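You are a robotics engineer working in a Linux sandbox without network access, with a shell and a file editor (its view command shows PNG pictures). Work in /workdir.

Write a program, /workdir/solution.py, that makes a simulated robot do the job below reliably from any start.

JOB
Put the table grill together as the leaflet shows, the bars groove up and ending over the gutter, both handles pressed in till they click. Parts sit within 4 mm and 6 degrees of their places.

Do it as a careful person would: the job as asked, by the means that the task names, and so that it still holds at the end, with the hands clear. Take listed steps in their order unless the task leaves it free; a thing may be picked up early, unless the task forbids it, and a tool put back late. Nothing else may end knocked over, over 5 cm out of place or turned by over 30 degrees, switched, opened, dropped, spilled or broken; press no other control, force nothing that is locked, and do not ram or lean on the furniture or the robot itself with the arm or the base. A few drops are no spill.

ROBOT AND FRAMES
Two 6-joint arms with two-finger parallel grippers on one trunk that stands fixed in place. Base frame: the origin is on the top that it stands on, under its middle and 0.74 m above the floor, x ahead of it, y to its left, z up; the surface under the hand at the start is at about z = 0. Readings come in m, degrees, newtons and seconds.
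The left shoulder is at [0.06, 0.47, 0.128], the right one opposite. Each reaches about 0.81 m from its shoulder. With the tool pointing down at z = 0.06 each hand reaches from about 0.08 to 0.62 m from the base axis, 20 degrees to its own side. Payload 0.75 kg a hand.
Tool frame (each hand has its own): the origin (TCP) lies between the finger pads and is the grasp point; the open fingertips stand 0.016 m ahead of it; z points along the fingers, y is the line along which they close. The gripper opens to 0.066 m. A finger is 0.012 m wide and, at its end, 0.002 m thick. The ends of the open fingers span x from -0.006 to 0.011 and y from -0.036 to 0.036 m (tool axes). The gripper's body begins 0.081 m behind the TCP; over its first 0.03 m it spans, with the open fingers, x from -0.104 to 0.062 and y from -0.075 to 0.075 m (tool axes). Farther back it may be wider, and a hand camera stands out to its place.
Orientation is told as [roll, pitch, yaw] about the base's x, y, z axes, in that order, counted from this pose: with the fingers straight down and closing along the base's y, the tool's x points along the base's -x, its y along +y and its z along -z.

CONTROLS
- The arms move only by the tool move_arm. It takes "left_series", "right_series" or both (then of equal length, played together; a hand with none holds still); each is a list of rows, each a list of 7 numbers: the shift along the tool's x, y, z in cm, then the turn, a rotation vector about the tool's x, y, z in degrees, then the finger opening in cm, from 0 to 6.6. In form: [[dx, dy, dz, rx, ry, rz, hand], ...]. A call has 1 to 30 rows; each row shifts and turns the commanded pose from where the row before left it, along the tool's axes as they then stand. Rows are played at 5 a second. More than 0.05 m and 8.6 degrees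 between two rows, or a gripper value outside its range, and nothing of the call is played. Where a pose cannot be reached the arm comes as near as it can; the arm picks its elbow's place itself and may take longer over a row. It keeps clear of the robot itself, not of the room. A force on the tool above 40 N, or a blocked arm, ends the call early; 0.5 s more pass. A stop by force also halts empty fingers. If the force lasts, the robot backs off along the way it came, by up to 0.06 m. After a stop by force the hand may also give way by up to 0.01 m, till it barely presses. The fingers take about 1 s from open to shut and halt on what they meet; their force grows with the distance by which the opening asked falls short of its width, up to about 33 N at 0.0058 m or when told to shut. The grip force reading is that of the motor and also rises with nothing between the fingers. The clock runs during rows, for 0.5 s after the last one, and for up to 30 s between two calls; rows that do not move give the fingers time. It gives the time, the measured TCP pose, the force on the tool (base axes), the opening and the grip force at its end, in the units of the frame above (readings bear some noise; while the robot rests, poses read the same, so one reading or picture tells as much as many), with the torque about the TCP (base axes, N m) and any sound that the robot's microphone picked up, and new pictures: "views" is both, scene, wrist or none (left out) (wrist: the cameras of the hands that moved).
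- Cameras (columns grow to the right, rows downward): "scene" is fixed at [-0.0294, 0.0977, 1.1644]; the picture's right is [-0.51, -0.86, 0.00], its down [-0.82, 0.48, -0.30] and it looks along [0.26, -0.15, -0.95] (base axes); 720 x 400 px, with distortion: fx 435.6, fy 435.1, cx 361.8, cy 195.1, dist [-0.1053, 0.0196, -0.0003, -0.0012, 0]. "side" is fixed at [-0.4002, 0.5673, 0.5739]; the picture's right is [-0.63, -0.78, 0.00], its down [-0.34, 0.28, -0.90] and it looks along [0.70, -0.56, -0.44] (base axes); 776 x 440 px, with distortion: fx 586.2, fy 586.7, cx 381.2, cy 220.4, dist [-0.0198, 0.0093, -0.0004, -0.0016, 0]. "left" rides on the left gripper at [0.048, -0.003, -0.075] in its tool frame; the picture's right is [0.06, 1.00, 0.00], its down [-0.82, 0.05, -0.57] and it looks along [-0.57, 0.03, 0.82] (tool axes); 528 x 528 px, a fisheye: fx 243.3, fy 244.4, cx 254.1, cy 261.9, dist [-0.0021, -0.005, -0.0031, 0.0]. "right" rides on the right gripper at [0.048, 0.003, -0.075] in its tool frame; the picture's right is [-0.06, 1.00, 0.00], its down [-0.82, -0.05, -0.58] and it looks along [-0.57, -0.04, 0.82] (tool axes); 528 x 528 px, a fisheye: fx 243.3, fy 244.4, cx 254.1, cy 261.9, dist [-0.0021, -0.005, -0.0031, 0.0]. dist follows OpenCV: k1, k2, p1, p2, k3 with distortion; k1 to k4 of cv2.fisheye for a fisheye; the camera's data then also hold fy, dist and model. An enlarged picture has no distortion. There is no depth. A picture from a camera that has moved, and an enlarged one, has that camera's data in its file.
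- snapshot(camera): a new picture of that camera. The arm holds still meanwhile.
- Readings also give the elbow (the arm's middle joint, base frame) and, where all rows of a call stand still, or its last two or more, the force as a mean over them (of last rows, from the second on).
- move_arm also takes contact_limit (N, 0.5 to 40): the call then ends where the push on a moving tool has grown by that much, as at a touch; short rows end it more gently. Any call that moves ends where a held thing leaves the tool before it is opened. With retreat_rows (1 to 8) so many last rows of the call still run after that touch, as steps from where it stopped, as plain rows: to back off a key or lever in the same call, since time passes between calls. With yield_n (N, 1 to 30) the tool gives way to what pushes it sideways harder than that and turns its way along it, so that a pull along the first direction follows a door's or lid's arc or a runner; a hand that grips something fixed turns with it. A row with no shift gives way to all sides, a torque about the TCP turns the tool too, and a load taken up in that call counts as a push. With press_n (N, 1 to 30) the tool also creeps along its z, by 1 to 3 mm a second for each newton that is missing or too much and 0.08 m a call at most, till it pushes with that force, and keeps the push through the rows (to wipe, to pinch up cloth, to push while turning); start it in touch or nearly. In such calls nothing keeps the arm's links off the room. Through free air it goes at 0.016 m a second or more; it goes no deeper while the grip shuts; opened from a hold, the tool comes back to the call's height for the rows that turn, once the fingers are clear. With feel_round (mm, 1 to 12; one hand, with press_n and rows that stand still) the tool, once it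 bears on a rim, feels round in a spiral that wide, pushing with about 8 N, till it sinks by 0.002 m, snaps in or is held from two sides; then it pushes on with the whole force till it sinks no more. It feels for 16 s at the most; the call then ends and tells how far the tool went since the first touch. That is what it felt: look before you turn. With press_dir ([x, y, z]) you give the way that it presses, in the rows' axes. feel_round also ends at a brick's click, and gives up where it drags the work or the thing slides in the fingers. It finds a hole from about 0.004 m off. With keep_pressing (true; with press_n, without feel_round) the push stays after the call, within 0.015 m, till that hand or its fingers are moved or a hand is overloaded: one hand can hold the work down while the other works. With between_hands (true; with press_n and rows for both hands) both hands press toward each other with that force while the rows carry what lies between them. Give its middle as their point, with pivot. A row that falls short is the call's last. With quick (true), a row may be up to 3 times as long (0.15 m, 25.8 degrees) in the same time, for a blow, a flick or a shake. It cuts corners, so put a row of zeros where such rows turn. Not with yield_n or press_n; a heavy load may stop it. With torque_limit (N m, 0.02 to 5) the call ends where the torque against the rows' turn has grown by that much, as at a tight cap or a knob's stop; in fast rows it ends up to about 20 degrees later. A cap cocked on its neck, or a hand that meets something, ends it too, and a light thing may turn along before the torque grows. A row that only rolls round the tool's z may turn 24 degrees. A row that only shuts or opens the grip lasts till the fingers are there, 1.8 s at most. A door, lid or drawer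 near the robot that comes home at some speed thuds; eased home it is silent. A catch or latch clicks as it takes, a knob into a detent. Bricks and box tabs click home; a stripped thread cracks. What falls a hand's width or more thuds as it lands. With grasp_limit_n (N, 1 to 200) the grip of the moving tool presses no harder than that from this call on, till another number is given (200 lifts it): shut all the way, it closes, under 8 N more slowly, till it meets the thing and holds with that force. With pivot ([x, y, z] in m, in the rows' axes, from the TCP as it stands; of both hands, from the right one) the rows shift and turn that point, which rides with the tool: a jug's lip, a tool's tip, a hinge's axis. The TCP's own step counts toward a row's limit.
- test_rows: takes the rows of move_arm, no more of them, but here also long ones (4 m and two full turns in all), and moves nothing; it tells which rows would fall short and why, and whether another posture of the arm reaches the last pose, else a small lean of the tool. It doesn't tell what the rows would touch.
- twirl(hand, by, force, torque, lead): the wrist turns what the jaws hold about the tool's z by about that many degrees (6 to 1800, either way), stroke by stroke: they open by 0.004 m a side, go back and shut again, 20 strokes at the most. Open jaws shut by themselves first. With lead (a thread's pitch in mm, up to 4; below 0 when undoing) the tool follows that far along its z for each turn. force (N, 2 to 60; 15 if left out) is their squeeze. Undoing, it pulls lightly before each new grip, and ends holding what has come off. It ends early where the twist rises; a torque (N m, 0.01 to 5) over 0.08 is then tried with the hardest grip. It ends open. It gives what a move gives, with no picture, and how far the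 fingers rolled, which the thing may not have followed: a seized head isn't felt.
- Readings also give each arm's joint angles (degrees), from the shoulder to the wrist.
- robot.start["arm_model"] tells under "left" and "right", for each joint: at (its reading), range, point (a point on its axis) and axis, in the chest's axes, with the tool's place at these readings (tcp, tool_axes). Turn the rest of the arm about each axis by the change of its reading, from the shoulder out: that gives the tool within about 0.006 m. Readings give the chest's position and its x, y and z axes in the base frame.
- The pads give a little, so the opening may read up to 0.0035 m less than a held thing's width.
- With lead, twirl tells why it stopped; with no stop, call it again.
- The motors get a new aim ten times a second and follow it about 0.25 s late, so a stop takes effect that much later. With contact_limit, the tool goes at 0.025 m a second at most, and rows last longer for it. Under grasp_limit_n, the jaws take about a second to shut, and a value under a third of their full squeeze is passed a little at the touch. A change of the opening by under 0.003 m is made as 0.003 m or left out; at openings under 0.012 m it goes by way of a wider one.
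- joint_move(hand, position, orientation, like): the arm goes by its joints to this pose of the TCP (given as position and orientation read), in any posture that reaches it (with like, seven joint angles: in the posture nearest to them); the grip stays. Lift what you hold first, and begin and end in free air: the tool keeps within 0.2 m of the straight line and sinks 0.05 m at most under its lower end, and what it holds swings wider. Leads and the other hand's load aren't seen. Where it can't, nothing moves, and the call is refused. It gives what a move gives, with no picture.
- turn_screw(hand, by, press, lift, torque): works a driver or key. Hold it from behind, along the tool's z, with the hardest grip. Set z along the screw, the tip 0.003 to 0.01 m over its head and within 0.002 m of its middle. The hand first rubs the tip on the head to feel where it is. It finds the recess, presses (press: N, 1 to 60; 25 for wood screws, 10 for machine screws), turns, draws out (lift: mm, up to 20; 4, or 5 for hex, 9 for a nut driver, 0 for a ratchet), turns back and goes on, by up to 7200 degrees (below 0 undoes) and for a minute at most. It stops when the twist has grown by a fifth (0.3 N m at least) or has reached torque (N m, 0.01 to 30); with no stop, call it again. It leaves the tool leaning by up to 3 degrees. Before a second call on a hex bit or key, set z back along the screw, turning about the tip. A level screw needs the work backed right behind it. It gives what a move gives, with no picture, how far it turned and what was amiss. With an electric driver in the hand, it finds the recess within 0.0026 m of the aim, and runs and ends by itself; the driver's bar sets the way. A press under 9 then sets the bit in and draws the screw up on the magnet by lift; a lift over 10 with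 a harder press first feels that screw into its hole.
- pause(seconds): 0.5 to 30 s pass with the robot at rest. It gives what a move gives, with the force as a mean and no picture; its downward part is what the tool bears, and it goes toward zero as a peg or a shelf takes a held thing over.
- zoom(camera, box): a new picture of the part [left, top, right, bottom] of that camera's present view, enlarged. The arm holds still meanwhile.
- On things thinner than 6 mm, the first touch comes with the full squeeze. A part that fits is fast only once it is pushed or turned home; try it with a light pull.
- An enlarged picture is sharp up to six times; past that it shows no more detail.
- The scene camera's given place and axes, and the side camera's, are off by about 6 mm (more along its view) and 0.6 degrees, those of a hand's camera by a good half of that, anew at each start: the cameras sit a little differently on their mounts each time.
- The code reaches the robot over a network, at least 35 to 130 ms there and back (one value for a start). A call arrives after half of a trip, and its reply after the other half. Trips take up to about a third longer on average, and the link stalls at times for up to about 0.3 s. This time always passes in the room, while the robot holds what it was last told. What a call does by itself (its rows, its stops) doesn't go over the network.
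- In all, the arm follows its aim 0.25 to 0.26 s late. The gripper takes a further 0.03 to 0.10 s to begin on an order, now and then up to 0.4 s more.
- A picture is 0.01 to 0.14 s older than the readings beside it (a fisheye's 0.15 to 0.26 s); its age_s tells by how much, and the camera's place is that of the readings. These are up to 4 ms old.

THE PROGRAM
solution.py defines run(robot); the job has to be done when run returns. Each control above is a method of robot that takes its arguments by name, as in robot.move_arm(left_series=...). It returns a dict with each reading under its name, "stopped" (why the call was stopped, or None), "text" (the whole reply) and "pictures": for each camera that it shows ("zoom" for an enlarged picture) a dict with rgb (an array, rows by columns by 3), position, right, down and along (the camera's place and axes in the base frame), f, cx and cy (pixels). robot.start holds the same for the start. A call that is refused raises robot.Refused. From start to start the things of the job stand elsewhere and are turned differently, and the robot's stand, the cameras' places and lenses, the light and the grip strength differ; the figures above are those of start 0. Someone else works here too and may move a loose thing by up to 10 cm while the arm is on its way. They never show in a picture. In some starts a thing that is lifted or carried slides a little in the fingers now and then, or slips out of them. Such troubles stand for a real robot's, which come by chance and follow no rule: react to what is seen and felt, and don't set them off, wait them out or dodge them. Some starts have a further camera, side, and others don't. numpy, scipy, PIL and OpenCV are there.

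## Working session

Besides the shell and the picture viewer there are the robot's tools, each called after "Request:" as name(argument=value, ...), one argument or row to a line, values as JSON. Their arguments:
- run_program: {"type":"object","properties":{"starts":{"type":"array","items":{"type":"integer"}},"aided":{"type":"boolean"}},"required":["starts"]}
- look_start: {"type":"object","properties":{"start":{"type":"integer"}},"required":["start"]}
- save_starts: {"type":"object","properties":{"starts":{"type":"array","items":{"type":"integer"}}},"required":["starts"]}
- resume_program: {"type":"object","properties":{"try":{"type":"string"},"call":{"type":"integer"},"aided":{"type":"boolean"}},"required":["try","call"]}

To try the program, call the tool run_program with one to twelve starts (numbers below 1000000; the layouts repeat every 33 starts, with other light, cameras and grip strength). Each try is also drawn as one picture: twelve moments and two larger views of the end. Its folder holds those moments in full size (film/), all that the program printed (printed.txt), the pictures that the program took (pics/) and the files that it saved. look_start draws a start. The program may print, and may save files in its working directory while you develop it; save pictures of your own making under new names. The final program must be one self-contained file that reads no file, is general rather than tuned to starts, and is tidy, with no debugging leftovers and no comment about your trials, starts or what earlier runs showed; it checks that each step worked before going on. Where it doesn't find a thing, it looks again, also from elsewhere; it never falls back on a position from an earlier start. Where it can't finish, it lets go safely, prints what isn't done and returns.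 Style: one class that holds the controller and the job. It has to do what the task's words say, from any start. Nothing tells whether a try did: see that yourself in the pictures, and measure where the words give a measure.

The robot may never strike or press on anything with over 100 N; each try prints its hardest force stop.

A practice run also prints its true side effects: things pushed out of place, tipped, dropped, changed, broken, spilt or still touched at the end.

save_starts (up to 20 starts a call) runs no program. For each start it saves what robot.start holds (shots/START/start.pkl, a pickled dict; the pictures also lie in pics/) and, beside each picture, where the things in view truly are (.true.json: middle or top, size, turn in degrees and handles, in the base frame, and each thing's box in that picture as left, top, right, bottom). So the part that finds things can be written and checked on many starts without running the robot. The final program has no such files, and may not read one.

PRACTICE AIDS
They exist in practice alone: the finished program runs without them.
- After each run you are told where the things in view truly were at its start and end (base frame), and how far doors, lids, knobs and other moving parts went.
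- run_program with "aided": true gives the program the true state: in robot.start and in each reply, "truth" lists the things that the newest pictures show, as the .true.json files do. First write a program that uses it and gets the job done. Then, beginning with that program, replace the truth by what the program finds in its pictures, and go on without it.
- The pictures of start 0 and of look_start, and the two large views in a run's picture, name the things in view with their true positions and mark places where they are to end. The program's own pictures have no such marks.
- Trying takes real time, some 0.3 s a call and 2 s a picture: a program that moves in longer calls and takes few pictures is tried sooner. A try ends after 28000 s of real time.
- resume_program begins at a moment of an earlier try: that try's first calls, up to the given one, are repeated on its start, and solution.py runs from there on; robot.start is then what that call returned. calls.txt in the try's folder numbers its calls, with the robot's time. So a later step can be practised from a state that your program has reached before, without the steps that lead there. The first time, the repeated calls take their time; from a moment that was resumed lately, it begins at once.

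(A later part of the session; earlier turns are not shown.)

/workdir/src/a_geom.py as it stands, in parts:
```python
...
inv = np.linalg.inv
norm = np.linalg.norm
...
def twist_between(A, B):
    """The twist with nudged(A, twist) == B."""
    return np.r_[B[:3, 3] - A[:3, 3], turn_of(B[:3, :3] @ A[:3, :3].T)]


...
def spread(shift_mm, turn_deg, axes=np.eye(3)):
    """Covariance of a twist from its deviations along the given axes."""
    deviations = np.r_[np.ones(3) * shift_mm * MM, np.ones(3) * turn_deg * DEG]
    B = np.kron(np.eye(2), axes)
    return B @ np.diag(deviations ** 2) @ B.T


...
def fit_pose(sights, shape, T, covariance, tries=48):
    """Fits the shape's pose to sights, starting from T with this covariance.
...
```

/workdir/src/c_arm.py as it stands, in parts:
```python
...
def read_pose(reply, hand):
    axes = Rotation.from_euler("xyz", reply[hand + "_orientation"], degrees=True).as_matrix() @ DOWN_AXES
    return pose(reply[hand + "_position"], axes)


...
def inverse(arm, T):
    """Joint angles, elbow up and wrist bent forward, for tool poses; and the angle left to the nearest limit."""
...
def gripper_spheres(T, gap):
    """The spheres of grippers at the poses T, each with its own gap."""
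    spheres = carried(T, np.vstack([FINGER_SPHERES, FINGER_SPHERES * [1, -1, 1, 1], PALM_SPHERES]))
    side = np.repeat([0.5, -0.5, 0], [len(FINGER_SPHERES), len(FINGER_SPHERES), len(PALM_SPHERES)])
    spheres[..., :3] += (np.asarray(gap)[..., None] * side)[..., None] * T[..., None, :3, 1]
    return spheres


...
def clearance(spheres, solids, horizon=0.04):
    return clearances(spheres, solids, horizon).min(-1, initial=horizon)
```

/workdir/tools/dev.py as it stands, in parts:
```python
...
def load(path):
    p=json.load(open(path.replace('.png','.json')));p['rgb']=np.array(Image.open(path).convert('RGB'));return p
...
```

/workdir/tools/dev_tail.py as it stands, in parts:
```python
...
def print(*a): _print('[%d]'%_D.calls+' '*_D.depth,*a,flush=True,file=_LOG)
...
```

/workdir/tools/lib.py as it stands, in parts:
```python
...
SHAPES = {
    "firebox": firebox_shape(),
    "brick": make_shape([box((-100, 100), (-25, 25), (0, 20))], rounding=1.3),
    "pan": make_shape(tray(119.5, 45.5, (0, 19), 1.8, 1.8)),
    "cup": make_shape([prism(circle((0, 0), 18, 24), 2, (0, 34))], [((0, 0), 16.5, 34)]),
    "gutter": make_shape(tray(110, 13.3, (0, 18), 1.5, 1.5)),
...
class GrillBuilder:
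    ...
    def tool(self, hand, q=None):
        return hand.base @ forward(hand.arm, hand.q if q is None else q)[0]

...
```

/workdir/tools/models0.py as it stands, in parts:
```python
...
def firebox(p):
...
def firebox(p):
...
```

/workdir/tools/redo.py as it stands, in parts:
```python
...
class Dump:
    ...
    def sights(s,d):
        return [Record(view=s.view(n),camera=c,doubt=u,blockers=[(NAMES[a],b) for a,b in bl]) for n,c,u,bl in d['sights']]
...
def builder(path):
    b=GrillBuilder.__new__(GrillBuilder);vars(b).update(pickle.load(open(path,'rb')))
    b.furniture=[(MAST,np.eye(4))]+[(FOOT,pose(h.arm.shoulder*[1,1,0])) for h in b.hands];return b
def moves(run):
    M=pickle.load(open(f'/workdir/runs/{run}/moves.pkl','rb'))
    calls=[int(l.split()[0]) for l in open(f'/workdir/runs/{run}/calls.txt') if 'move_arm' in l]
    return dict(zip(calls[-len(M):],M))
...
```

```bash
cd /workdir && cat > tools/track.py <<'E'
"""Truth of built-in parts in the firebox frame over an aided run: python3 tools/track.py RUN [all]"""
import sys,pickle,numpy as np
np.set_printoptions(precision=1,suppress=True,linewidth=200)
SEATS={'fire brick':[(0,-35.5,42),(0,35.5,42)],'ember pan':[(0,0,61.5)],'grease cup':[(96,-104,39)],'grease gutter':[(0,-99.5,75)],'notched rail':[(0,55,98),(0,-55,93)],
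 'grooved grill bar':[(x,-8,108) for x in(-95,-57,-19,19,57,95)],'wooden grill handle':[(-134,0,104),(134,0,104)]}
def offs(t):
    fb=[x for x in t if 'firebox' in x['name']]
    if not fb: return {}
    fb=fb[0];out={}
    best=None
    for a in np.radians(fb['yaw']+np.array([0,180])):
        R=np.array([[np.cos(a),-np.sin(a),0],[np.sin(a),np.cos(a),0],[0,0,1]]);o=np.array(fb['centre'])*[1000,1000,0]+22.7*R[:,1];out={}
        for x in t:
            for k,s in enumerate(SEATS.get(x['name'],())):
                d=R.T@(np.array(x['centre'])*1000-o)-s
                if abs(d[0])<18 and abs(d[1])<22 and abs(d[2])<8: out[x['name'].split()[-1]+str(k)]=d
        if best is None or len(out)>len(best): best=out
    return best
if __name__=='__main__':
  for run in [a for a in sys.argv[1:] if a!='all']:
    d=pickle.load(open(f'/workdir/runs/{run}/dump.pkl','rb'))[0];last={}
    for x in d:
        if not x['truth']: continue
        o=offs(x['truth'])
        for k,v in o.items():
            if 'all' in sys.argv and (k not in last or np.abs(v-last[k]).max()>1.6): print(x['call'],x['who'],k,v)
            if k not in last or np.abs(v-last[k]).max()>1.6: last[k]=v
    print(run,len(o),' '.join('%s(%.0f,%.0f,%.0f)'%(k,*v) for k,v in sorted(o.items()) if np.linalg.norm(v)>1.9))
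E
python3 tools/track.py 034_start11 all; python3 tools/track.py 034_start{0,3,6,10,14,16,17,19}
```

```text
82 anchor brick0 [-0.5 -0.2  0. ]
127 anchor brick1 [ 1.  -1.1  0. ]
163 anchor pan0 [ 0.2 -0.7  0.5]
198 anchor cup0 [-0.1 -0.4  0. ]
230 anchor gutter0 [-0.3  0.7  0. ]
269 anchor rail0 [ 0.3 -0.6  0. ]
304 anchor rail1 [1.1 0.3 0. ]
342 anchor bar0 [ 0.5 -1.   0. ]
379 anchor bar1 [ 0.5 -1.7  0. ]
419 anchor bar2 [ 0.5 -1.3  0. ]
453 anchor bar3 [ 0.5 -1.   0. ]
489 anchor rail1 [-0.8 -0.7  0. ]
489 anchor bar4 [-0.4 -2.7  0. ]
489 anchor bar3 [ -0. -14.   0.]
551 anchor bar5 [-0.4 -0.4  0. ]
595 anchor handle0 [1.1 0.7 1. ]
667 anchor handle1 [ 0.3 -1.   1. ]
034_start11 15 bar2(-0,-2,0) bar3(-0,-14,0) bar4(-0,-3,0)
034_start0 15 bar0(-0,-2,0)
034_start3 15 gutter0(-2,0,0)
034_start6 15 bar5(0,-3,0) gutter0(-2,2,0) pan0(-2,1,0)
034_start10 15 bar0(-1,-3,0) bar3(-1,-2,0)
034_start14 15 bar2(0,-2,0) brick1(2,-1,0) gutter0(-3,2,0)
034_start16 15 bar2(0,-2,0) bar3(-0,-4,0) bar4(0,-4,0)
034_start17 15 
034_start19 15 bar0(-1,-3,0) bar1(-1,-3,0) bar2(-1,-2,0) bar3(-1,-2,0) bar4(-1,-2,0)
```

```bash
cd /workdir && python3 tools/track.py 034_start16 all | grep -v "handle\|brick"; python3 tools/track.py 034_start19 all | grep bar;  python3 tools/track.py 034_start10 all | grep bar; awk -F'[][]' '$2>=455 && $2<=492' runs/034_start11/dev.txt | cut -c1-220; tail -12 runs/034_start11/dev.txt | cut -c1-200
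```

```text
195 anchor pan0 [ 1.3 -0.4  0.5]
234 anchor cup0 [-0.4  0.3  0. ]
271 anchor gutter0 [-0.7  0.1  0. ]
307 anchor rail0 [1.5 0.1 0. ]
344 anchor rail1 [0.9 0.2 0. ]
382 anchor bar0 [1.5 0.  0. ]
417 anchor bar1 [ 1.8 -0.3  0. ]
450 anchor bar2 [ 1.2 -0.8  0. ]
486 anchor bar3 [ 1.5 -1.1  0. ]
525 anchor bar4 [ 1.1 -3.5  0. ]
525 anchor bar3 [ 0.9 -4.2  0. ]
562 anchor bar5 [ 0.3 -3.   0. ]
760 anchor rail1 [-1.1 -0.1  0. ]
760 anchor bar5 [-0.3 -6.1  0. ]
760 anchor bar1 [-0.1 -0.6  0. ]
760 anchor bar0 [-0.4 -1.2  0. ]
857 anchor bar5 [-0.1 -0.   0. ]
034_start16 15 bar2(0,-2,0) bar3(-0,-4,0) bar4(0,-4,0)
463 anchor bar0 [-0.6 -0.   0. ]
508 anchor bar1 [-1.5 -1.7  0. ]
508 anchor bar0 [-1.5 -2.1  0. ]
545 anchor bar2 [-1.4 -2.4  0. ]
580 anchor bar3 [-1.5 -1.1  0. ]
617 anchor bar4 [-1.4 -1.8  0. ]
651 anchor bar5 [-1.4 -0.4  0. ]
034_start19 15 bar0(-1,-3,0) bar1(-1,-3,0) bar2(-1,-2,0) bar3(-1,-2,0) bar4(-1,-2,0)
378 anchor bar0 [-0.8 -3.   0. ]
414 anchor bar1 [-0.8 -1.7  0. ]
449 anchor bar2 [-0.8 -0.4  0. ]
482 anchor bar3 [-0.8 -2.   0. ]
515 anchor bar4 [-0.8 -1.7  0. ]
553 anchor bar5 [-0.8 -1.3  0. ]
034_start10 15 bar0(-1,-3,0) bar3(-1,-2,0)
[455]    fit seen_at_seat/bar n=2 sup 0.75/0.70/0.80 firm 0.71 cnt 311 d [ 0.2 -0.1  0.7] [ 1.3 -0.   0.1] truth-fit [ 0.7 -1.4 -0.7]  others 
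[455]  verify bar 4 bar off seat [0.1 0.2 0.7] [-0.   1.3  0.1]
[455] build_in bar 4 saved t=850 real 1048
[455] pick bar 5
[462]    fit refit/bar n=2 sup 0.78/0.75/0.80 firm 0.74 cnt 253 d [-0.4 -0.1  0.2] [-0.1 -0.1  0. ] truth-fit [ 2.  -1.   0.5]  others [0.78, 0.78, 0.68, 0.63, 0.52, 0.48]
[462]  plan_pick bar bar 5 left cost 12.7 at [26.1  0.  18.4] z [-0.8 -0.  -0.6]
[466]    fit reach_for/bar n=1 sup 0.72/0.71 firm 0.70 cnt 101 d [-0.4 -0.  -0. ] [-0.5 -0.  -0. ] truth-fit [ 2.3 -1.1  0.5]  others 
[468]  close_on left bar gap 23.2
[469] install left bar 5
[476]    fit weigh/bar n=2 sup 0.75/0.69/0.80 firm 0.50 cnt 171 d [-0.3 -0.3  0.5] [0.3 0.  0.1] truth-fit [ 0.7 -1.9  0.2]  others [0.75, 0.75]
[485]  sink left 1.5
[491]    fit seen_at_seat/bar n=2 sup 0.80/0.78/0.79 firm 0.78 cnt 207 d [-1.7  0.5  0.6] [ 0.5 -0.1 -0.8] truth-fit [ 1.  -0.9 -0.6]  others 
[491]  verify bar 5 bar off seat [-0.5 -1.7  0.6] [ 0.   0.5 -0.8]
[491] build_in bar 5 saved t=915 real 1133
[492] pick bar 6
[675] build_in handle 2 saved t=1272 real 1583
[675] press_home handle
[682]  sink right 0.3
[683]    bear right 12 at [-0.1  2.2  0.2] [ 0.7  0.4 -0.3] F [-0.4  1.  11. ] lag [ 0.2  1.1  0.6 -0.   0.3  0.1] lean 2
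[684]    bear right 18 at [ 0.3  1.8 -0. ] [ 0.6  0.3 -0.3] F [-0.2  0.6 13.8] lag [ 0.1  1.5  1.  -0.   0.1  0. ] lean 2
[685]    bear right 24 at [-0.2  2.1 -0.2] [ 0.7  0.4 -0.4] F [-0.4  0.4 20.2] lag [ 0.1  2.2  1.5 -0.1  0.3 -0.1] lean 2
[686]    TEXT ['heard: snap']
[686]    bear right 29 at [ 0.5  1.  -0.8] [ 0.4  0.3 -0.4] F [ 0.6 -0.6 28.7] lag [ 0.1  2.8  2.  -0.2  0.1 -0. ] lean 2
[689] check_grill 
[697] finish 
[698]  The grill is put together.
[698] END sim 1330 real 1641
```

```bash
cd /workdir && cat tools/redo.py; cat > /tmp/mv.py <<'E'
import sys;sys.path.insert(0,'/workdir/tools')
from redo import *
np.set_printoptions(precision=1,suppress=True,linewidth=200)
run,a,b=sys.argv[1],int(sys.argv[2]),int(sys.argv[3])
calls=[l for l in open(f'/workdir/runs/{run}/calls.txt')]
for l in calls[a-1:b]: print(l.strip()[:150])
E
OMP_NUM_THREADS=1 python3 /tmp/mv.py 034_start11 469 492
```

```text
"""Offline access to a run's dump: load(run) -> list of fit records with .sights rebuilt."""
import sys,pickle;sys.path.insert(0,'/workdir/tools')
from lib import *
import lib
np.set_printoptions(precision=1,suppress=True,linewidth=200)
NAMES=dict(SHAPES,FINGER=FINGER,PALM=PALM,LINK=LINK)
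class Dump:
    def __init__(s,run):
        import glob
        s.fits,s.pics,s.start=pickle.load(open(glob.glob(f'/workdir/runs/{run}*/dump.pkl')[0],'rb'));s.cache={}
    def view(s,n):
        if n not in s.cache:
            p=dict(s.pics[n]);p['rgb']=cv2.imdecode(p['rgb'],1)[...,::-1];s.cache[n]=make_view(p)
        return s.cache[n]
    def sights(s,d):
        return [Record(view=s.view(n),camera=c,doubt=u,blockers=[(NAMES[a],b) for a,b in bl]) for n,c,u,bl in d['sights']]
def draw(sight,shape,T,im=None,col=(0,255,0)):
    v=sight.view
    if im is None: im=np.ascontiguousarray((255*np.clip((v.image-16)/255.,0,1)**.65).astype(np.uint8))
    mid,half=seen_pieces(sight,shape,T);M=inv(sight.camera)
    for p,q in zip(project(v,apply(M,mid-.4*half)),project(v,apply(M,mid+.4*half))):
        cv2.line(im,tuple(np.round(p*16).astype(int)),tuple(np.round(q*16).astype(int)),col,1,cv2.LINE_AA,4)
    return im
def builder(path):
    b=GrillBuilder.__new__(GrillBuilder);vars(b).update(pickle.load(open(path,'rb')))
    b.furniture=[(MAST,np.eye(4))]+[(FOOT,pose(h.arm.shoulder*[1,1,0])) for h in b.hands];return b
def moves(run):
    M=pickle.load(open(f'/workdir/runs/{run}/moves.pkl','rb'))
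    calls=[int(l.split()[0]) for l in open(f'/workdir/runs/{run}/calls.txt') if 'move_arm' in l]
    return dict(zip(calls[-len(M):],M))
def chart_image(c,things,crop=None,scale=1,col=(0,255,0),im=None):
    low=c.low;high=low+np.array(c.shown.shape)*CELL/2-1e-6
    if im is None:
        im,_=top_view(c.views,low,high);im=np.ascontiguousarray((255*np.clip((np.exp(im)-16)/255,0,1)**.7).astype(np.uint8))
        im=cv2.resize(im,None,fx=scale,fy=scale,interpolation=cv2.INTER_CUBIC)
    for t in things:
        sh=SHAPES[t.kind];i=visible_edges(c.views[0],c.views[0].T,sh,t.T)
        a,b=[(chart_pixels(c,apply(t.T,sh.mid[i]+k*sh.half[i]))+.5)*scale-.5 for k in(-.4,.4)]
        for p,q in zip(a,b): cv2.line(im,tuple(np.rint(p*16).astype(int)),tuple(np.rint(q*16).astype(int)),col,1,cv2.LINE_AA,4)
    if crop is not None:
        (x,y),r=crop;i,j=((np.array([x,y])-low)/(CELL/2)*scale).astype(int);r=int(r/(CELL/2)*scale)
        im=np.pad(im,((r,r),(r,r),(0,0)))[i:i+2*r,j:j+2*r]
    return im
469 877.0 s move_arm
470 882.4 s move_arm
471 887.4 s move_arm
472 892.4 s move_arm
473 896.1 s move_arm
474 896.2 s snapshot
475 896.4 s zoom
476 896.5 s snapshot
477 898.2 s move_arm
478 899.7 s move_arm
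479 900.5 s move_arm
480 901.3 s move_arm
481 902.2 s move_arm
482 904.1 s move_arm
483 905.9 s move_arm
484 907.5 s move_arm
485 909.1 s move_arm
486 910.2 s move_arm
487 912.5 s move_arm
488 915.3 s move_arm
489 915.5 s snapshot
490 915.6 s snapshot
491 915.8 s zoom
492 918.5 s move_arm
```

View /workdir/runs/034_start11/o0476_weigh_bar.jpg

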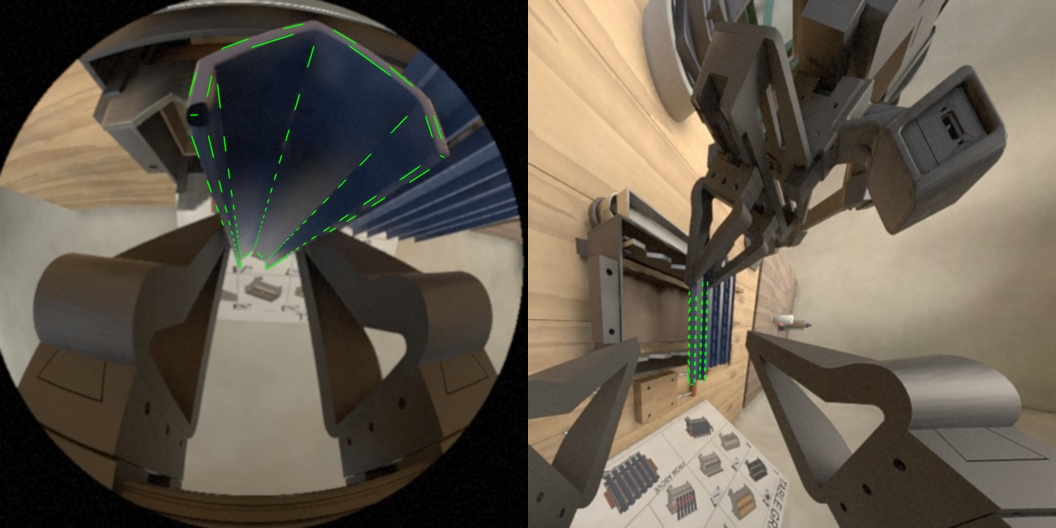

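```bash
cd /workdir && cat src/c_arm.py | sed -n 60,175p; cat > /tmp/mv.py <<'E'
import sys;sys.path.insert(0,'/workdir/tools')
from redo import *
run,a,b=sys.argv[1],int(sys.argv[2]),int(sys.argv[3])
B=builder(f'/workdir/runs/{run}/state_{b:04d}.pkl');M=moves(run)
for n in range(a,b+1):
    if n not in M: continue
    kw,r,loads=M[n]
    for h in B.hands:
        if h.name+'_series' in kw:
            q=inverse(h.arm,read_pose(r,h.name))[0]+h.offsets;T=B.tool(h,q);W=inv(B.firebox.T)@T
            sp=gripper_spheres(T,r[h.name+'_finger_gap'])
            c={k:clearance(sp,[(SHAPES[t.kind],t.T)],0.1)*1000 for k,t in B.placed.items()}
            print(n,h.name,W[:3,3]*1000,np.round(W[:3,2],2),'F',np.array(r[h.name+'_ft_force']),'gap',r[h.name+'_finger_gap'],{k:round(float(v),1) for k,v in c.items() if v<12})
E
OMP_NUM_THREADS=1 python3 /tmp/mv.py 034_start11 469 491;  OMP_NUM_THREADS=1 python3 /tmp/mv.py 034_start16 510 527 2>&1 | tail -20; ls runs/034_start16/state*
```

```text
    wrist = elbow + arm.fore * fore[..., 2]
    T = pose(wrist + arm.tool * tool[..., 2], tool)
    shoulder = np.broadcast_to(arm.shoulder, elbow.shape)
    axes = np.stack([waist[..., 2], waist[..., 1], waist[..., 1], fore[..., 2], roll[..., 1], tool[..., 2]], -2)
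    return T, axes, np.stack([shoulder, shoulder, elbow, wrist, wrist, wrist], -2)


def inverse(arm, T):
    """Joint angles, elbow up and wrist bent forward, for tool poses; and the angle left to the nearest limit."""
    wrist = T[..., :3, 3] - arm.tool * T[..., :3, 2] - arm.shoulder
    reach = norm(wrist, axis=-1)
    bend = (reach ** 2 - arm.upper ** 2 - arm.fore ** 2) / (2 * arm.upper * arm.fore)
    elbow = np.arccos(np.clip(bend, -1, 1))
    lean = np.arctan2(norm(wrist[..., :2], axis=-1), wrist[..., 2])
    lean = lean - np.arctan2(arm.fore * np.sin(elbow), arm.upper + arm.fore * np.cos(elbow))
    waist = np.arctan2(wrist[..., 1], wrist[..., 0])
    R = np.swapaxes(about(2, waist) @ about(1, lean + elbow), -1, -2) @ T[..., :3, :3]
    q = np.stack([waist, lean - ELBOW_SET_OFF, elbow + ELBOW_SET_OFF, np.arctan2(R[..., 1, 2], R[..., 0, 2]),
                  np.arccos(np.clip(R[..., 2, 2], -1, 1)), np.arctan2(R[..., 2, 1], -R[..., 2, 0])], -1)
    slack = np.minimum(q - arm.limits[:, 0], arm.limits[:, 1] - q).min(-1)
    return q, np.minimum(slack, (norm(wrist[..., :2], axis=-1) - 0.1) * 4)


def finger_shape():
    """The finger on the tool's +y side, with its tip's inner face at y = 0."""
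    def section(half_width, y, z):
        return box((-half_width, half_width), y, (z,))
    solids = [np.vstack([section(6, (0, 1.5), 16), section(22, (0, 25), -39)]), box((-20, 20), (0, 40), (-78, -39))]
    solids += [prism(circle((s * 15.5, -48), 11.5, 8), 1, (0, 25)) for s in SIDES]
    return make_shape(solids)


def finger_spheres():
    spheres = [(x, 15.5, z, 11.5) for x in (-15.5, 0, 15.5) for z in (-48, -64)]
    for u in np.linspace(0, 1, 12):
        for x in np.linspace(-1, 1, 3 if u < 0.4 else 5) * (6 + 16 * u):
            spheres += [(x, 1.5 + 23.5 * u, 16 - 55 * u, u), (x, 3 * u, 16 - 55 * u, 0)]
    return np.array(spheres) * MM


FINGER, FINGER_SPHERES = finger_shape(), finger_spheres()
PALM = make_shape([box((-32, 32), (-77, 77), (-105, -73)), box((32, 66), (-30, 30), (-105, -68)),
                   box((-115, -32), (-30, 30), (-145, -90)), box((-35, 35), (-35, 35), (-235, -105))], step=100)
PALM_SPHERES = np.array([(x, y, -90, 19) for x in (-13, 13) for y in range(-60, 61, 20)]
                        + [(47, -14, -87, 21), (47, 14, -87, 21), (-50, 0, -115, 29), (-88, 0, -118, 33)]
                        + [(0, 0, z, 39) for z in (-130, -165, -200)]) * MM
LINK = make_shape([box((-40, 40), (-40, 40), (-40, 345))], step=400)
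MAST = make_shape([prism(circle((0, 0), 57, 8), 2, (0, 80)), prism(circle((0, 0), 38, 8), 2, (80, 130)),
                   np.vstack([prism(circle((x, 0), 28, 8), 2, (z,)) for x, z in ((0, 130), (-140, 620))])], step=600)
FOOT = make_shape([prism(circle((0, 0), 100, 8), 2, (0, 80)), prism(circle((0, 0), 65, 8), 2, (80, 170))], step=600)


def carried(T, spheres):
    """Spheres (x, y, z, radius) at each of the poses T."""
    centres = spheres[:, :3] @ np.swapaxes(T[..., :3, :3], -1, -2) + T[..., None, :3, 3]
    return np.concatenate([centres, np.broadcast_to(spheres[:, 3:], centres.shape[:-1] + (1,))], -1)


def gripper_spheres(T, gap):
    """The spheres of grippers at the poses T, each with its own gap."""
    spheres = carried(T, np.vstack([FINGER_SPHERES, FINGER_SPHERES * [1, -1, 1, 1], PALM_SPHERES]))
    side = np.repeat([0.5, -0.5, 0], [len(FINGER_SPHERES), len(FINGER_SPHERES), len(PALM_SPHERES)])
    spheres[..., :3] += (np.asarray(gap)[..., None] * side)[..., None] * T[..., None, :3, 1]
    return spheres


def shape_spheres(shape, T):
    """Points on the edges of a shape at the poses T, as spheres without size."""
    return carried(T, np.insert(shape.mid[::len(shape.mid) // 80 + 1], 3, 0, axis=1))


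def height_of(spheres):
    return (spheres[..., 2] - spheres[..., 3]).min(-1)


def gripper_solids(T, gap):
    return [(FINGER, T @ spin(z=z) @ pose([0, gap / 2, 0])) for z in (0, 180)] + [(PALM, T)]


def link_solids(arm, q):
    _, axes, points = forward(arm, q)
    links = []
    for start, end in ((points[1], points[2]), (points[2], points[3])):
        along = (end - start) / norm(end - start)
        links.append((LINK, pose(start, np.column_stack([np.cross(axes[1], along), axes[1], along]))))
    return links


def forearm_spheres(arm, q):
    points = forward(arm, q)[2]
    centres = points[..., 2:3, :] + np.linspace(0, 0.85, 7)[:, None] * (points[..., 3:4, :] - points[..., 2:3, :])
    return np.concatenate([centres, np.full(centres.shape[:-1] + (1,), 0.035)], -1)


def clearances(spheres, solids, horizon=0.04):
    """The distance of each set of spheres from each of the (shape, pose) pairs, told up to a horizon."""
    centres, radii = spheres[..., :3], spheres[..., 3]
    rooms = np.full(radii.shape[:-1] + (len(solids),), horizon)
    low, high = (f(centres.reshape(-1, 3), axis=0) + s * (horizon + 0.04) for f, s in ((np.min, -1), (np.max, 1)))
    for k, (shape, T) in enumerate(solids):
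        corners = apply(T, shape.corners)
        if (corners.max(0) < low).any() or (corners.min(0) > high).any():
            continue
        local = (centres - T[:3, 3]) @ T[:3, :3]
        near = np.maximum(shape.low - local, local - shape.high).max(-1) - radii < horizon
        if near.any():
            room = np.full(radii.shape, horizon)
            room[near] = -depth_inside(shape, local[near]) - radii[near]
            rooms[..., k] = np.minimum(room.min(-1), horizon)
    return rooms


def clearance(spheres, solids, horizon=0.04):
    return clearances(spheres, solids, horizon).min(-1, initial=horizon)
469 left [-305.9  -38.6   79.5] [ 0.1 -0.8 -0.7] F [ 1.2  0.3 -2.5] gap 0.0232 {}
470 left [-389.4  -74.7  310.8] [-0.1 -0.1 -1. ] F [-0.5  1.4 -2.4] gap 0.0232 {}
471 left [-166.4   17.7  314.3] [-0.2  0.5 -0.8] F [-1.7  2.8 -3.2] gap 0.0232 {}
472 left [ 60.5 -35.6 147.6] [-0.   0.8 -0.6] F [-0.3  4.5 -1.8] gap 0.0232 {}
473 right [156.   37.4 206.7] [-0.7 -0.4 -0.6] F [-2.5 -0.9  0.1] gap 0.0655 {}
477 left [ 54.9 -32.  142.6] [-0.   0.8 -0.6] F [ 0.4 -6.5 -1. ] gap 0.0232 {'bar 4': 11.7, 'bar 5': 10.9}
478 left [ 56.2 -32.  133.3] [-0.   0.8 -0.6] F [ 1.5 -5.9 -1.2] gap 0.0232 {'bar 4': 7.0, 'bar 5': 1.7}
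479 left [ 55.5 -31.8 127.9] [ 0.   0.8 -0.6] F [ 1.8 -6.  -1.1] gap 0.0232 {'bar 4': 4.2, 'bar 5': -0.5}
480 left [ 55.1 -32.9 129.9] [-0.   0.8 -0.6] F [ 0.1  2.8 -1.2] gap 0.0232 {'bar 4': 4.8, 'bar 5': -0.3}
481 left [ 56.8 -32.9 130.2] [ 0.   0.8 -0.6] F [ 0.   2.4 -0.4] gap 0.0232 {'bar 4': 5.5, 'bar 5': -0.7}
482 left [ 56.7 -33.9 122.1] [ 0.   0.8 -0.6] F [ 0.3  0.9 -0.9] gap 0.0232 {'lower rail': 8.3, 'bar 4': 1.0, 'bar 5': -0.7}
483 left [ 57.7 -33.9 118.2] [ 0.   0.8 -0.6] F [-0.5  1.2  1. ] gap 0.0232 {'lower rail': 4.4, 'bar 4': -0.2, 'bar 5': -0.7}
484 left [ 58.1 -34.7 117.6] [ 0.   0.8 -0.6] F [-1.2  1.6  3.7] gap 0.0232 {'lower rail': 4.0, 'bar 4': 0.1, 'bar 5': -0.7}
485 left [ 58.1 -34.6 117.5] [ 0.   0.8 -0.6] F [-0.9 -3.2  7.5] gap 0.0232 {'lower rail': 3.9, 'bar 4': 0.0, 'bar 5': -0.7}
486 left [ 58.1 -34.6 117.5] [ 0.   0.8 -0.6] F [-1.5 -2.4  7.3] gap 0.0232 {'lower rail': 3.9, 'bar 4': 0.0, 'bar 5': -0.7}
487 left [ 62.3 -38.  120.2] [ 0.   0.8 -0.6] F [ 0.5 -1.8  0.4] gap 0.0398 {'lower rail': 4.9, 'bar 4': -0.4, 'bar 5': 1.6}
488 left [ 56.6 -76.4 143. ] [-0.   0.8 -0.6] F [ 1.3 -5.7  0.2] gap 0.0403 {}
510 right [192.8 -16.4 139.4] [-1.  -0.2  0.1] F [0.7 0.  0.8] gap 0.0655 {}
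514 left [ 56.  -33.1 145. ] [ 0.   0.4 -0.9] F [ 1.3 -2.7 -1.2] gap 0.0234 {'bar 4': 11.9, 'bar 5': 11.4}
515 left [ 56.2 -32.4 133.9] [ 0.   0.4 -0.9] F [ 1.5 -6.6 -0.2] gap 0.0234 {'bar 4': 8.8, 'bar 5': 0.3}
516 left [ 56.6 -32.3 132. ] [ 0.   0.4 -0.9] F [ 1.3 -3.9 -1.2] gap 0.0234 {'bar 4': 7.5, 'bar 5': -0.5}
517 left [ 55.5 -32.5 131.8] [ 0.   0.4 -0.9] F [-1.   2.2 -1.9] gap 0.0234 {'bar 4': 6.6, 'bar 5': -0.2}
518 left [ 55.8 -32.2 131.6] [ 0.   0.4 -0.9] F [-1.   4.6 -1. ] gap 0.0234 {'bar 4': 6.8, 'bar 5': -0.2}
519 left [ 55.6 -32.2 123.9] [ 0.   0.4 -0.9] F [ 0.4 -0.1  0.1] gap 0.0234 {'lower rail': 10.4, 'bar 4': 4.3, 'bar 5': -0.4}
520 left [ 57.4 -32.7 118.2] [ 0.   0.4 -0.9] F [-1.4  1.4  3.1] gap 0.0234 {'lower rail': 7.9, 'bar 4': 3.7, 'bar 5': -0.2}
521 left [ 58.1 -32.5 117.9] [ 0.   0.4 -0.9] F [ 0.5 -2.4 10.6] gap 0.0234 {'lower rail': 7.4, 'bar 4': 4.4, 'bar 5': -0.6}
522 left [ 58.1 -32.5 118. ] [ 0.   0.4 -0.9] F [-0.9  0.3  2.4] gap 0.0234 {'lower rail': 7.5, 'bar 4': 4.4, 'bar 5': -0.6}
523 left [ 57.5 -33.5 114.5] [ 0.   0.4 -0.9] F [1.1 0.3 1.2] gap 0.0283 {'lower rail': 5.7, 'bar 4': 1.2, 'bar 5': 1.5}
524 left [ 55.3 -55.3 160.6] [ 0.   0.4 -0.9] F [-0.2 -1.6 -1.2] gap 0.0283 {}
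runs/034_start16/state_0050.pkl
runs/034_start16/state_0086.pkl
runs/034_start16/state_0161.pkl
runs/034_start16/state_0197.pkl
runs/034_start16/state_0236.pkl
runs/034_start16/state_0273.pkl
runs/034_start16/state_0309.pkl
runs/034_start16/state_0346.pkl
runs/034_start16/state_0384.pkl
runs/034_start16/state_0419.pkl
runs/034_start16/state_0452.pkl
runs/034_start16/state_0488.pkl
runs/034_start16/state_0527.pkl
runs/034_start16/state_0564.pkl
runs/034_start16/state_0627.pkl
runs/034_start16/state_0689.pkl
runs/034_start16/state_0762.pkl
runs/034_start16/state_0825.pkl
runs/034_start16/state_0859.pkl
```

```bash
cd /workdir && grep -n "^def " src/a_geom.py | tr '\n' ' '; sed -n '/^def seen_pieces/,$p' src/a_geom.py
```

```text
23:def turn(vector): 28:def turn_of(matrix): 33:def pose(position=(0, 0, 0), axes=np.eye(3)): 40:def spin(x=0.0, y=0.0, z=0.0): 45:def apply(T, points): 49:def nudged(T, twist): 54:def twist_between(A, B): 59:def shifted(T, shift): 63:def level(T): 68:def spread(shift_mm, turn_deg, axes=np.eye(3)): 75:def lever(arm): 84:def box(x, y, z): 88:def prism(outline, axis, ends): 92:def circle(centre, radius, sides=20): 97:def tray(x, y, z, wall, floor): 105:def depth_inside(shape, points): 111:def make_shape(solids, rings=(), step=10.0, rounding=0.0): 153:def hidden_by(shape, eye, points): 173:def make_view(picture): 183:def project(view, points): 201:def in_view(view, pixels, margin=4): 208:def sample(image, pixels): 213:def visible_edges(view, camera, shape, T, blockers=()): 229:def edge_motion(view, camera, mid, half, origin): 241:def doubled(runs): 247:def measure_edges(view, camera, mid, half, origin, covariance, most=5): 268:def agree(found, twists, blur): 275:def solve_edges(found, mean, covariance, search, tries, rng): 292:def seen_pieces(sight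, shape, T): 305:def explain(sight, solids): 315:def fit_pose(sights, shape, T, covariance, tries=48): def seen_pieces(sight, shape, T):
    """Middles and half-lengths, in outer axes, of the shape's edge pieces that a sight takes in."""
    index = visible_edges(sight.view, sight.camera, shape, T, sight.blockers)
    mid, half, one, other = (v[index] for v in (shape.mid, shape.half, shape.one, shape.other))
    if shape.rounding:
        rays = apply(inv(T), sight.camera[:3, 3]) - mid
        outline = (((rays * one).sum(1) > 0) ^ ((rays * other).sum(1) > 0))[:, None]
        out = np.where(outline, np.cross(rays, half), one + other)
        out *= np.sign((out * (one + other)).sum(1, keepdims=True)) / norm(out, axis=1, keepdims=True)
        mid = mid + shape.rounding * (out - one - other)
    return apply(T, mid), half @ T[:3, :3].T


def explain(sight, solids):
    """Marks the edges of known (shape, pose) pairs in a sight's picture, so that they tell little for other things."""
    marks = sight.view.explained = np.zeros((*sight.view.size[::-1], 2), np.float32)
    for shape, T in solids:
        mid, half = seen_pieces(sight, shape, T)
        a, b = (project(sight.view, apply(inv(sight.camera), mid + s * half)) for s in (-1, 1))
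        for line, mark in zip(np.rint(np.stack([a, b], 1)).astype(np.int32), doubled(b - a)):
            cv2.polylines(marks, [line], False, mark.tolist(), 4)


def fit_pose(sights, shape, T, covariance, tries=48):
    """Fits the shape's pose to sights, starting from T with this covariance.

    A sight holds a view, its camera's pose, the doubt in that pose (or None) and what blocks the view. Gives the
    pose, what the pictures tell about it, and the share of the pieces that lie on edges: in all, in each sight, and
    (as firmness) in the direction of shift where it is least.
    """
    rng, blocks = np.random.default_rng(0), [covariance]
    mixes = np.tile(np.eye(6, 6 + 6 * sum(sight.doubt is not None for sight in sights)), (len(sights), 1, 1))
    for sight, mix in zip(sights, mixes):
        if sight.doubt is not None:
            mix[:, 6 * len(blocks):6 * len(blocks) + 6] = np.eye(6)
            from_camera = lever((T - sight.camera)[:3, 3])
            blocks.append(from_camera @ sight.doubt @ from_camera.T)
    prior = search = block_diag(*blocks)
    state = np.zeros(len(prior))
    result = Record(T=T, information=np.zeros((6, 6)), support=0.0, each=np.zeros(len(sights)), count=0, firmness=0.0)
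    for count in (tries, max(tries // 2, 1), 1):
        batches = []
        for number, (sight, mix) in enumerate(zip(sights, mixes)):
            apparent = nudged(T, mix @ state)
            mid, half = seen_pieces(sight, shape, apparent)
            if len(mid):
                batch = measure_edges(sight.view, sight.camera, mid, half, apparent[:3, 3], mix @ search @ mix.T)
                batch.jacobian, batch.sight = batch.jacobian @ mix, np.full(len(mid), number)
                batches.append(batch)
        if not batches:
            return result
        found = Record(**{name: np.concatenate([getattr(b, name) for b in batches]) for name in vars(batches[0])})
        change, information = solve_edges(found, -state, prior, search, count, rng)
        state, search = state + change, inv(inv(prior) + information / 30)
        fit = agree(found, change, 0.9)[0]
        held, every = (np.bincount(found.sight, w, len(sights)) for w in (fit * found.weight, found.weight))
        push = found.jacobian[:, :2] / (norm(found.jacobian[:, :3], axis=1)[:, None] + 1e-9)
        shares = np.linalg.solve((push.T * found.weight) @ push + 0.5 * np.eye(2), (push.T * fit * found.weight) @ push)
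        result = Record(T=nudged(T, state[:6]), information=information[:6, :6], count=every.sum(),
                        support=held.sum() / (every.sum() + 1e-9), each=(held + 1.5) / (every + 3),
                        firmness=np.linalg.eigvals(shares).real.min())
    return result
```

```bash
cd /workdir && sed -n '/^def measure_edges/,/^def seen_pieces/p' src/a_geom.py; cat > /tmp/ast.py <<'E'
import sys;sys.path.insert(0,'/workdir/tools')
from redo import *
import time
for run in sys.argv[1:]:
  D=Dump(run);print('==',run)
  for d in D.fits:
    if d['who']=='is_astray':
        S=D.sights(d);k=d['kind'];T=d['T']
        a=fit_pose(S,SHAPES[k],T,spread(2,2))
        t=time.time();b=fit_pose(S,SHAPES[k],T,spread((12,1.5,1.5),1.5,T[:3,:3]),96)
        f=lambda r:'%s sup %.2f firm %.2f n %d'%(T[:3,:3].T@twist_between(T,r.T)[:3]*1000,r.support,r.firmness,r.count)
        print(d['call'],k,f(a),' | ',f(b))
E
OMP_NUM_THREADS=1 python3 /tmp/ast.py 034_start11 034_start16
```

```text
def measure_edges(view, camera, mid, half, origin, covariance, most=5):
    """Offsets and strengths of picture edges across each model piece, as far out as the pose's covariance asks."""
    centre, along, normal, jacobian, weight = edge_motion(view, camera, mid, half, origin)
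    reach = np.clip(3 * np.sqrt(((jacobian @ covariance) * jacobian).sum(1)) + 2.5, 0, 70)
    steps = np.arange(-int(reach.max()) - 3, int(reach.max()) + 4)
    line = centre[:, None] + normal[:, None] * steps[:, None]
    profile = np.mean([sample(view.image, line + k * along[:, None]) for k in np.linspace(-0.8, 0.8, 7)], axis=0)
    rise = (profile[:, 2:] - profile[:, :-2]) / 2
    slope, contrast = norm(rise, axis=2), norm(rise / profile[:, 1:-1], axis=2)[:, 1:-1]
    before, here, after = slope[:, :-2], slope[:, 1:-1], slope[:, 2:]
    offsets = steps[2:-2] + 0.5 * (after - before) / np.maximum(2 * here - before - after, 1e-6)
    peak = (here >= before) & (here > after) & (np.abs(offsets) < reach[:, None]) & in_view(view, line[:, 2:-2], 2)
    strength = np.where(peak, contrast ** 2 / (contrast ** 2 + 0.03 ** 2), 0)
    if view.explained is not None:
        strength *= 1 - 0.7 * ((sample(view.explained, line[:, 2:-2]) * doubled(along)[:, None]).sum(-1) > 0.9)
    order = np.argsort(-np.where(peak, contrast * np.exp(-(offsets / reach[:, None]) ** 2), 0), axis=1)[:, :most]
    strength = np.take_along_axis(strength, order, 1)
    offsets = np.where(strength > 0, np.take_along_axis(offsets, order, 1), 0)
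    return Record(jacobian=jacobian, offsets=offsets, strength=strength, weight=weight)


def agree(found, twists, blur):
    """For each twist and piece: how well a found edge lies under the piece, and that edge's offset."""
    miss = found.offsets - (twists @ found.jacobian.T)[..., None]
    fit = found.strength * np.exp(-0.5 * (miss / blur) ** 2)
    return fit.max(-1), (fit * found.offsets).sum(-1) / (fit.sum(-1) + 1e-12)


def solve_edges(found, mean, covariance, search, tries, rng):
    """The twist that lays most pieces on found edges, under a Gaussian prior; and its information matrix."""
    J, prior = found.jacobian, inv(covariance)
    width = max(np.sqrt(((J @ search) * J).sum(1).mean()), 0.8)
    twists = rng.multivariate_normal(np.zeros(len(mean)), search, 8 * tries, method="cholesky")
    twists[0] = 0
    blurs = np.geomspace(np.clip(width / 3, 0.9, 6), 0.7, 9)
    for k, blur in enumerate(blurs):
        fit, target = agree(found, twists, blur)
        merit = 0.6 * fit @ found.weight - 0.5 * (((twists - mean) @ prior) * (twists - mean)).sum(1)
        keep = np.argsort(-merit)[:tries if k < 6 else 4]
        trust = 0.6 * found.weight * fit[keep] / (fit[keep] + 0.3) / blur ** 2
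        information = (trust[:, None] * J.T) @ J
        twists = np.linalg.solve(information + prior, ((trust * target[keep]) @ J + prior @ mean)[..., None])[..., 0]
    return twists[0], information[0]


def seen_pieces(sight, shape, T):Traceback (most recent call last):
Traceback (most recent call last):
  File "/tmp/ast.py", line 2, in <module>
    from redo import *
  File "/workdir/tools/redo.py", line 3, in <module>
    from lib import *
  File "/workdir/tools/lib.py", line 8, in <module>
    import cv2
  File "/tmp/ast.py", line 5, in <module>
    D=Dump(run);print('==',run)
NameError: name 'Dump' is not defined
```

```bash
cd /workdir && mv /tmp/ast.py /tmp/t_astray.py; rm -rf /tmp/__pycache__/ast*; OMP_NUM_THREADS=1 python3 /tmp/t_astray.py 034_start11 034_start16
```

```text
== 034_start11
697 handle [-0.2  0.8 -1.1] sup 0.71 firm 0.62 n 70  |  [-0.2  0.8 -1.1] sup 0.71 firm 0.62 n 70
697 handle [-0.7  0.5 -1.8] sup 0.76 firm 0.70 n 89  |  [-0.8  0.4 -1.7] sup 0.76 firm 0.68 n 90
697 bar [-0.3  0.7 -0.6] sup 0.79 firm 0.75 n 197  |  [-0.3  0.6 -0.6] sup 0.79 firm 0.75 n 197
697 bar [-0.2  0.7 -0.9] sup 0.79 firm 0.64 n 208  |  [-0.3  0.7 -0.9] sup 0.78 firm 0.64 n 207
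697 bar [-0.1  1.  -0.4] sup 0.74 firm 0.24 n 145  |  [-0.5  1.  -0.4] sup 0.73 firm 0.24 n 145
697 bar [-0.4  1.6 -0.2] sup 0.75 firm 0.74 n 183  |  [-0.4  1.5 -0.2] sup 0.75 firm 0.74 n 185
697 bar [-0.6  1.  -0.1] sup 0.77 firm 0.74 n 215  |  [-0.7  1.  -0.1] sup 0.77 firm 0.75 n 215
697 bar [-0.6  1.5 -0.3] sup 0.81 firm 0.73 n 222  |  [-0.7  1.4 -0.3] sup 0.81 firm 0.73 n 222
== 034_start16
689 handle [ 0.2 -0.3 -1.6] sup 0.79 firm 0.69 n 63  |  [ 0.3 -0.3 -1.5] sup 0.78 firm 0.66 n 62
689 bar [-0.4 -0.7 -0. ] sup 0.84 firm 0.66 n 180  |  [-0.5 -0.6 -0. ] sup 0.84 firm 0.66 n 180
689 bar [-0.3  0.1 -0.5] sup 0.78 firm 0.78 n 225  |  [-0.4  0.  -0.4] sup 0.78 firm 0.78 n 225
689 bar [-2.7 -0.  -0. ] sup 0.76 firm 0.76 n 233  |  [-2.9 -0.  -0. ] sup 0.76 firm 0.76 n 233
689 bar [-1.8  0.2 -0.4] sup 0.78 firm 0.67 n 253  |  [-2.1  0.2 -0.4] sup 0.78 firm 0.66 n 253
689 bar [-0.1  0.4 -0.7] sup 0.80 firm 0.81 n 234  |  [-0.1  0.3 -0.6] sup 0.81 firm 0.81 n 234
689 bar [-0.1  0.6 -1. ] sup 0.87 firm 0.84 n 212  |  [-0.1  0.6 -0.9] sup 0.87 firm 0.84 n 212
783 handle [ 0.   0.7 -1.3] sup 0.78 firm 0.73 n 95  |  [ 0.   0.4 -1.5] sup 0.75 firm 0.70 n 93
783 handle [ 0.8 -0.4 -1.9] sup 0.83 firm 0.63 n 45  |  [ 0.8 -0.4 -1.8] sup 0.83 firm 0.63 n 45
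783 bar [-2.6  0.3  0. ] sup 0.85 firm 0.85 n 259  |  [-2.8  0.3  0. ] sup 0.85 firm 0.85 n 260
787 bar [-2.8  0.5  0.1] sup 0.78 firm 0.77 n 279  |  [-3.   0.5  0.1] sup 0.78 firm 0.77 n 279
787 bar [-0.7  1.1 -0.4] sup 0.80 firm 0.80 n 205  |  [-0.8  1.  -0.4] sup 0.80 firm 0.80 n 205
787 bar [-2.9  0.9  0.2] sup 0.76 firm 0.76 n 227  |  [-3.3  0.9  0.1] sup 0.76 firm 0.76 n 227
787 bar [-0.4  1.2 -0.5] sup 0.80 firm 0.78 n 232  |  [-0.5  1.1 -0.5] sup 0.80 firm 0.78 n 230
787 bar [ 0.   1.4 -0.6] sup 0.84 firm 0.82 n 226  |  [ 0.   1.4 -0.6] sup 0.85 firm 0.82 n 225
787 bar [-0.1  1.7 -1.1] sup 0.82 firm 0.78 n 224  |  [-0.1  1.6 -1. ] sup 0.82 firm 0.78 n 224
825 handle [-0.4  0.5 -2. ] sup 0.73 firm 0.63 n 71  |  [-0.4  0.4 -1.9] sup 0.73 firm 0.62 n 71
825 handle [ 0.3 -0.8 -1.7] sup 0.76 firm 0.71 n 85  |  [ 0.2 -0.8 -1.6] sup 0.76 firm 0.71 n 85
825 bar [-1.   1.2 -1.1] sup 0.83 firm 0.81 n 226  |  [-1.1  1.1 -1.1] sup 0.83 firm 0.81 n 226
825 bar [-3.4  0.5 -0.6] sup 0.78 firm 0.77 n 199  |  [-3.8  0.6 -0.4] sup 0.80 firm 0.79 n 213
825 bar [-0.7  0.8 -0.4] sup 0.79 firm 0.77 n 165  |  [-0.7  0.7 -0.4] sup 0.79 firm 0.77 n 164
825 bar [-0.5  0.7 -1. ] sup 0.81 firm 0.81 n 255  |  [-0.5  0.7 -1. ] sup 0.81 firm 0.81 n 255
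825 bar [-0.3  1.1 -1.2] sup 0.86 firm 0.83 n 230  |  [-0.3  1.  -1.1] sup 0.86 firm 0.83 n 230
867 handle [-0.7  1.  -1.5] sup 0.78 firm 0.65 n 44  |  [-0.8  0.8 -1.4] sup 0.79 firm 0.66 n 45
867 handle [-0.1 -0.6 -1.1] sup 0.70 firm 0.65 n 52  |  [-0.1 -0.6 -1. ] sup 0.70 firm 0.64 n 52
867 bar [-0.  -0.2 -0.4] sup 0.81 firm 0.73 n 178  |  [-0.  -0.2 -0.4] sup 0.80 firm 0.73 n 178
867 bar [-0.8  0.8 -0.5] sup 0.78 firm 0.77 n 232  |  [-0.8  0.7 -0.5] sup 0.78 firm 0.77 n 232
867 bar [-3.3  0.7 -0. ] sup 0.79 firm 0.79 n 227  |  [-3.5  0.6 -0. ] sup 0.79 firm 0.79 n 227
867 bar [-0.6  0.8 -0.4] sup 0.79 firm 0.80 n 221  |  [-0.6  0.7 -0.4] sup 0.79 firm 0.80 n 221
867 bar [-0.7  1.1 -0.7] sup 0.81 firm 0.78 n 252  |  [-0.8  1.1 -0.6] sup 0.81 firm 0.77 n 253
867 bar [-0.7  1.3 -0.9] sup 0.83 firm 0.63 n 216  |  [-0.6  1.2 -0.8] sup 0.82 firm 0.63 n 216
```

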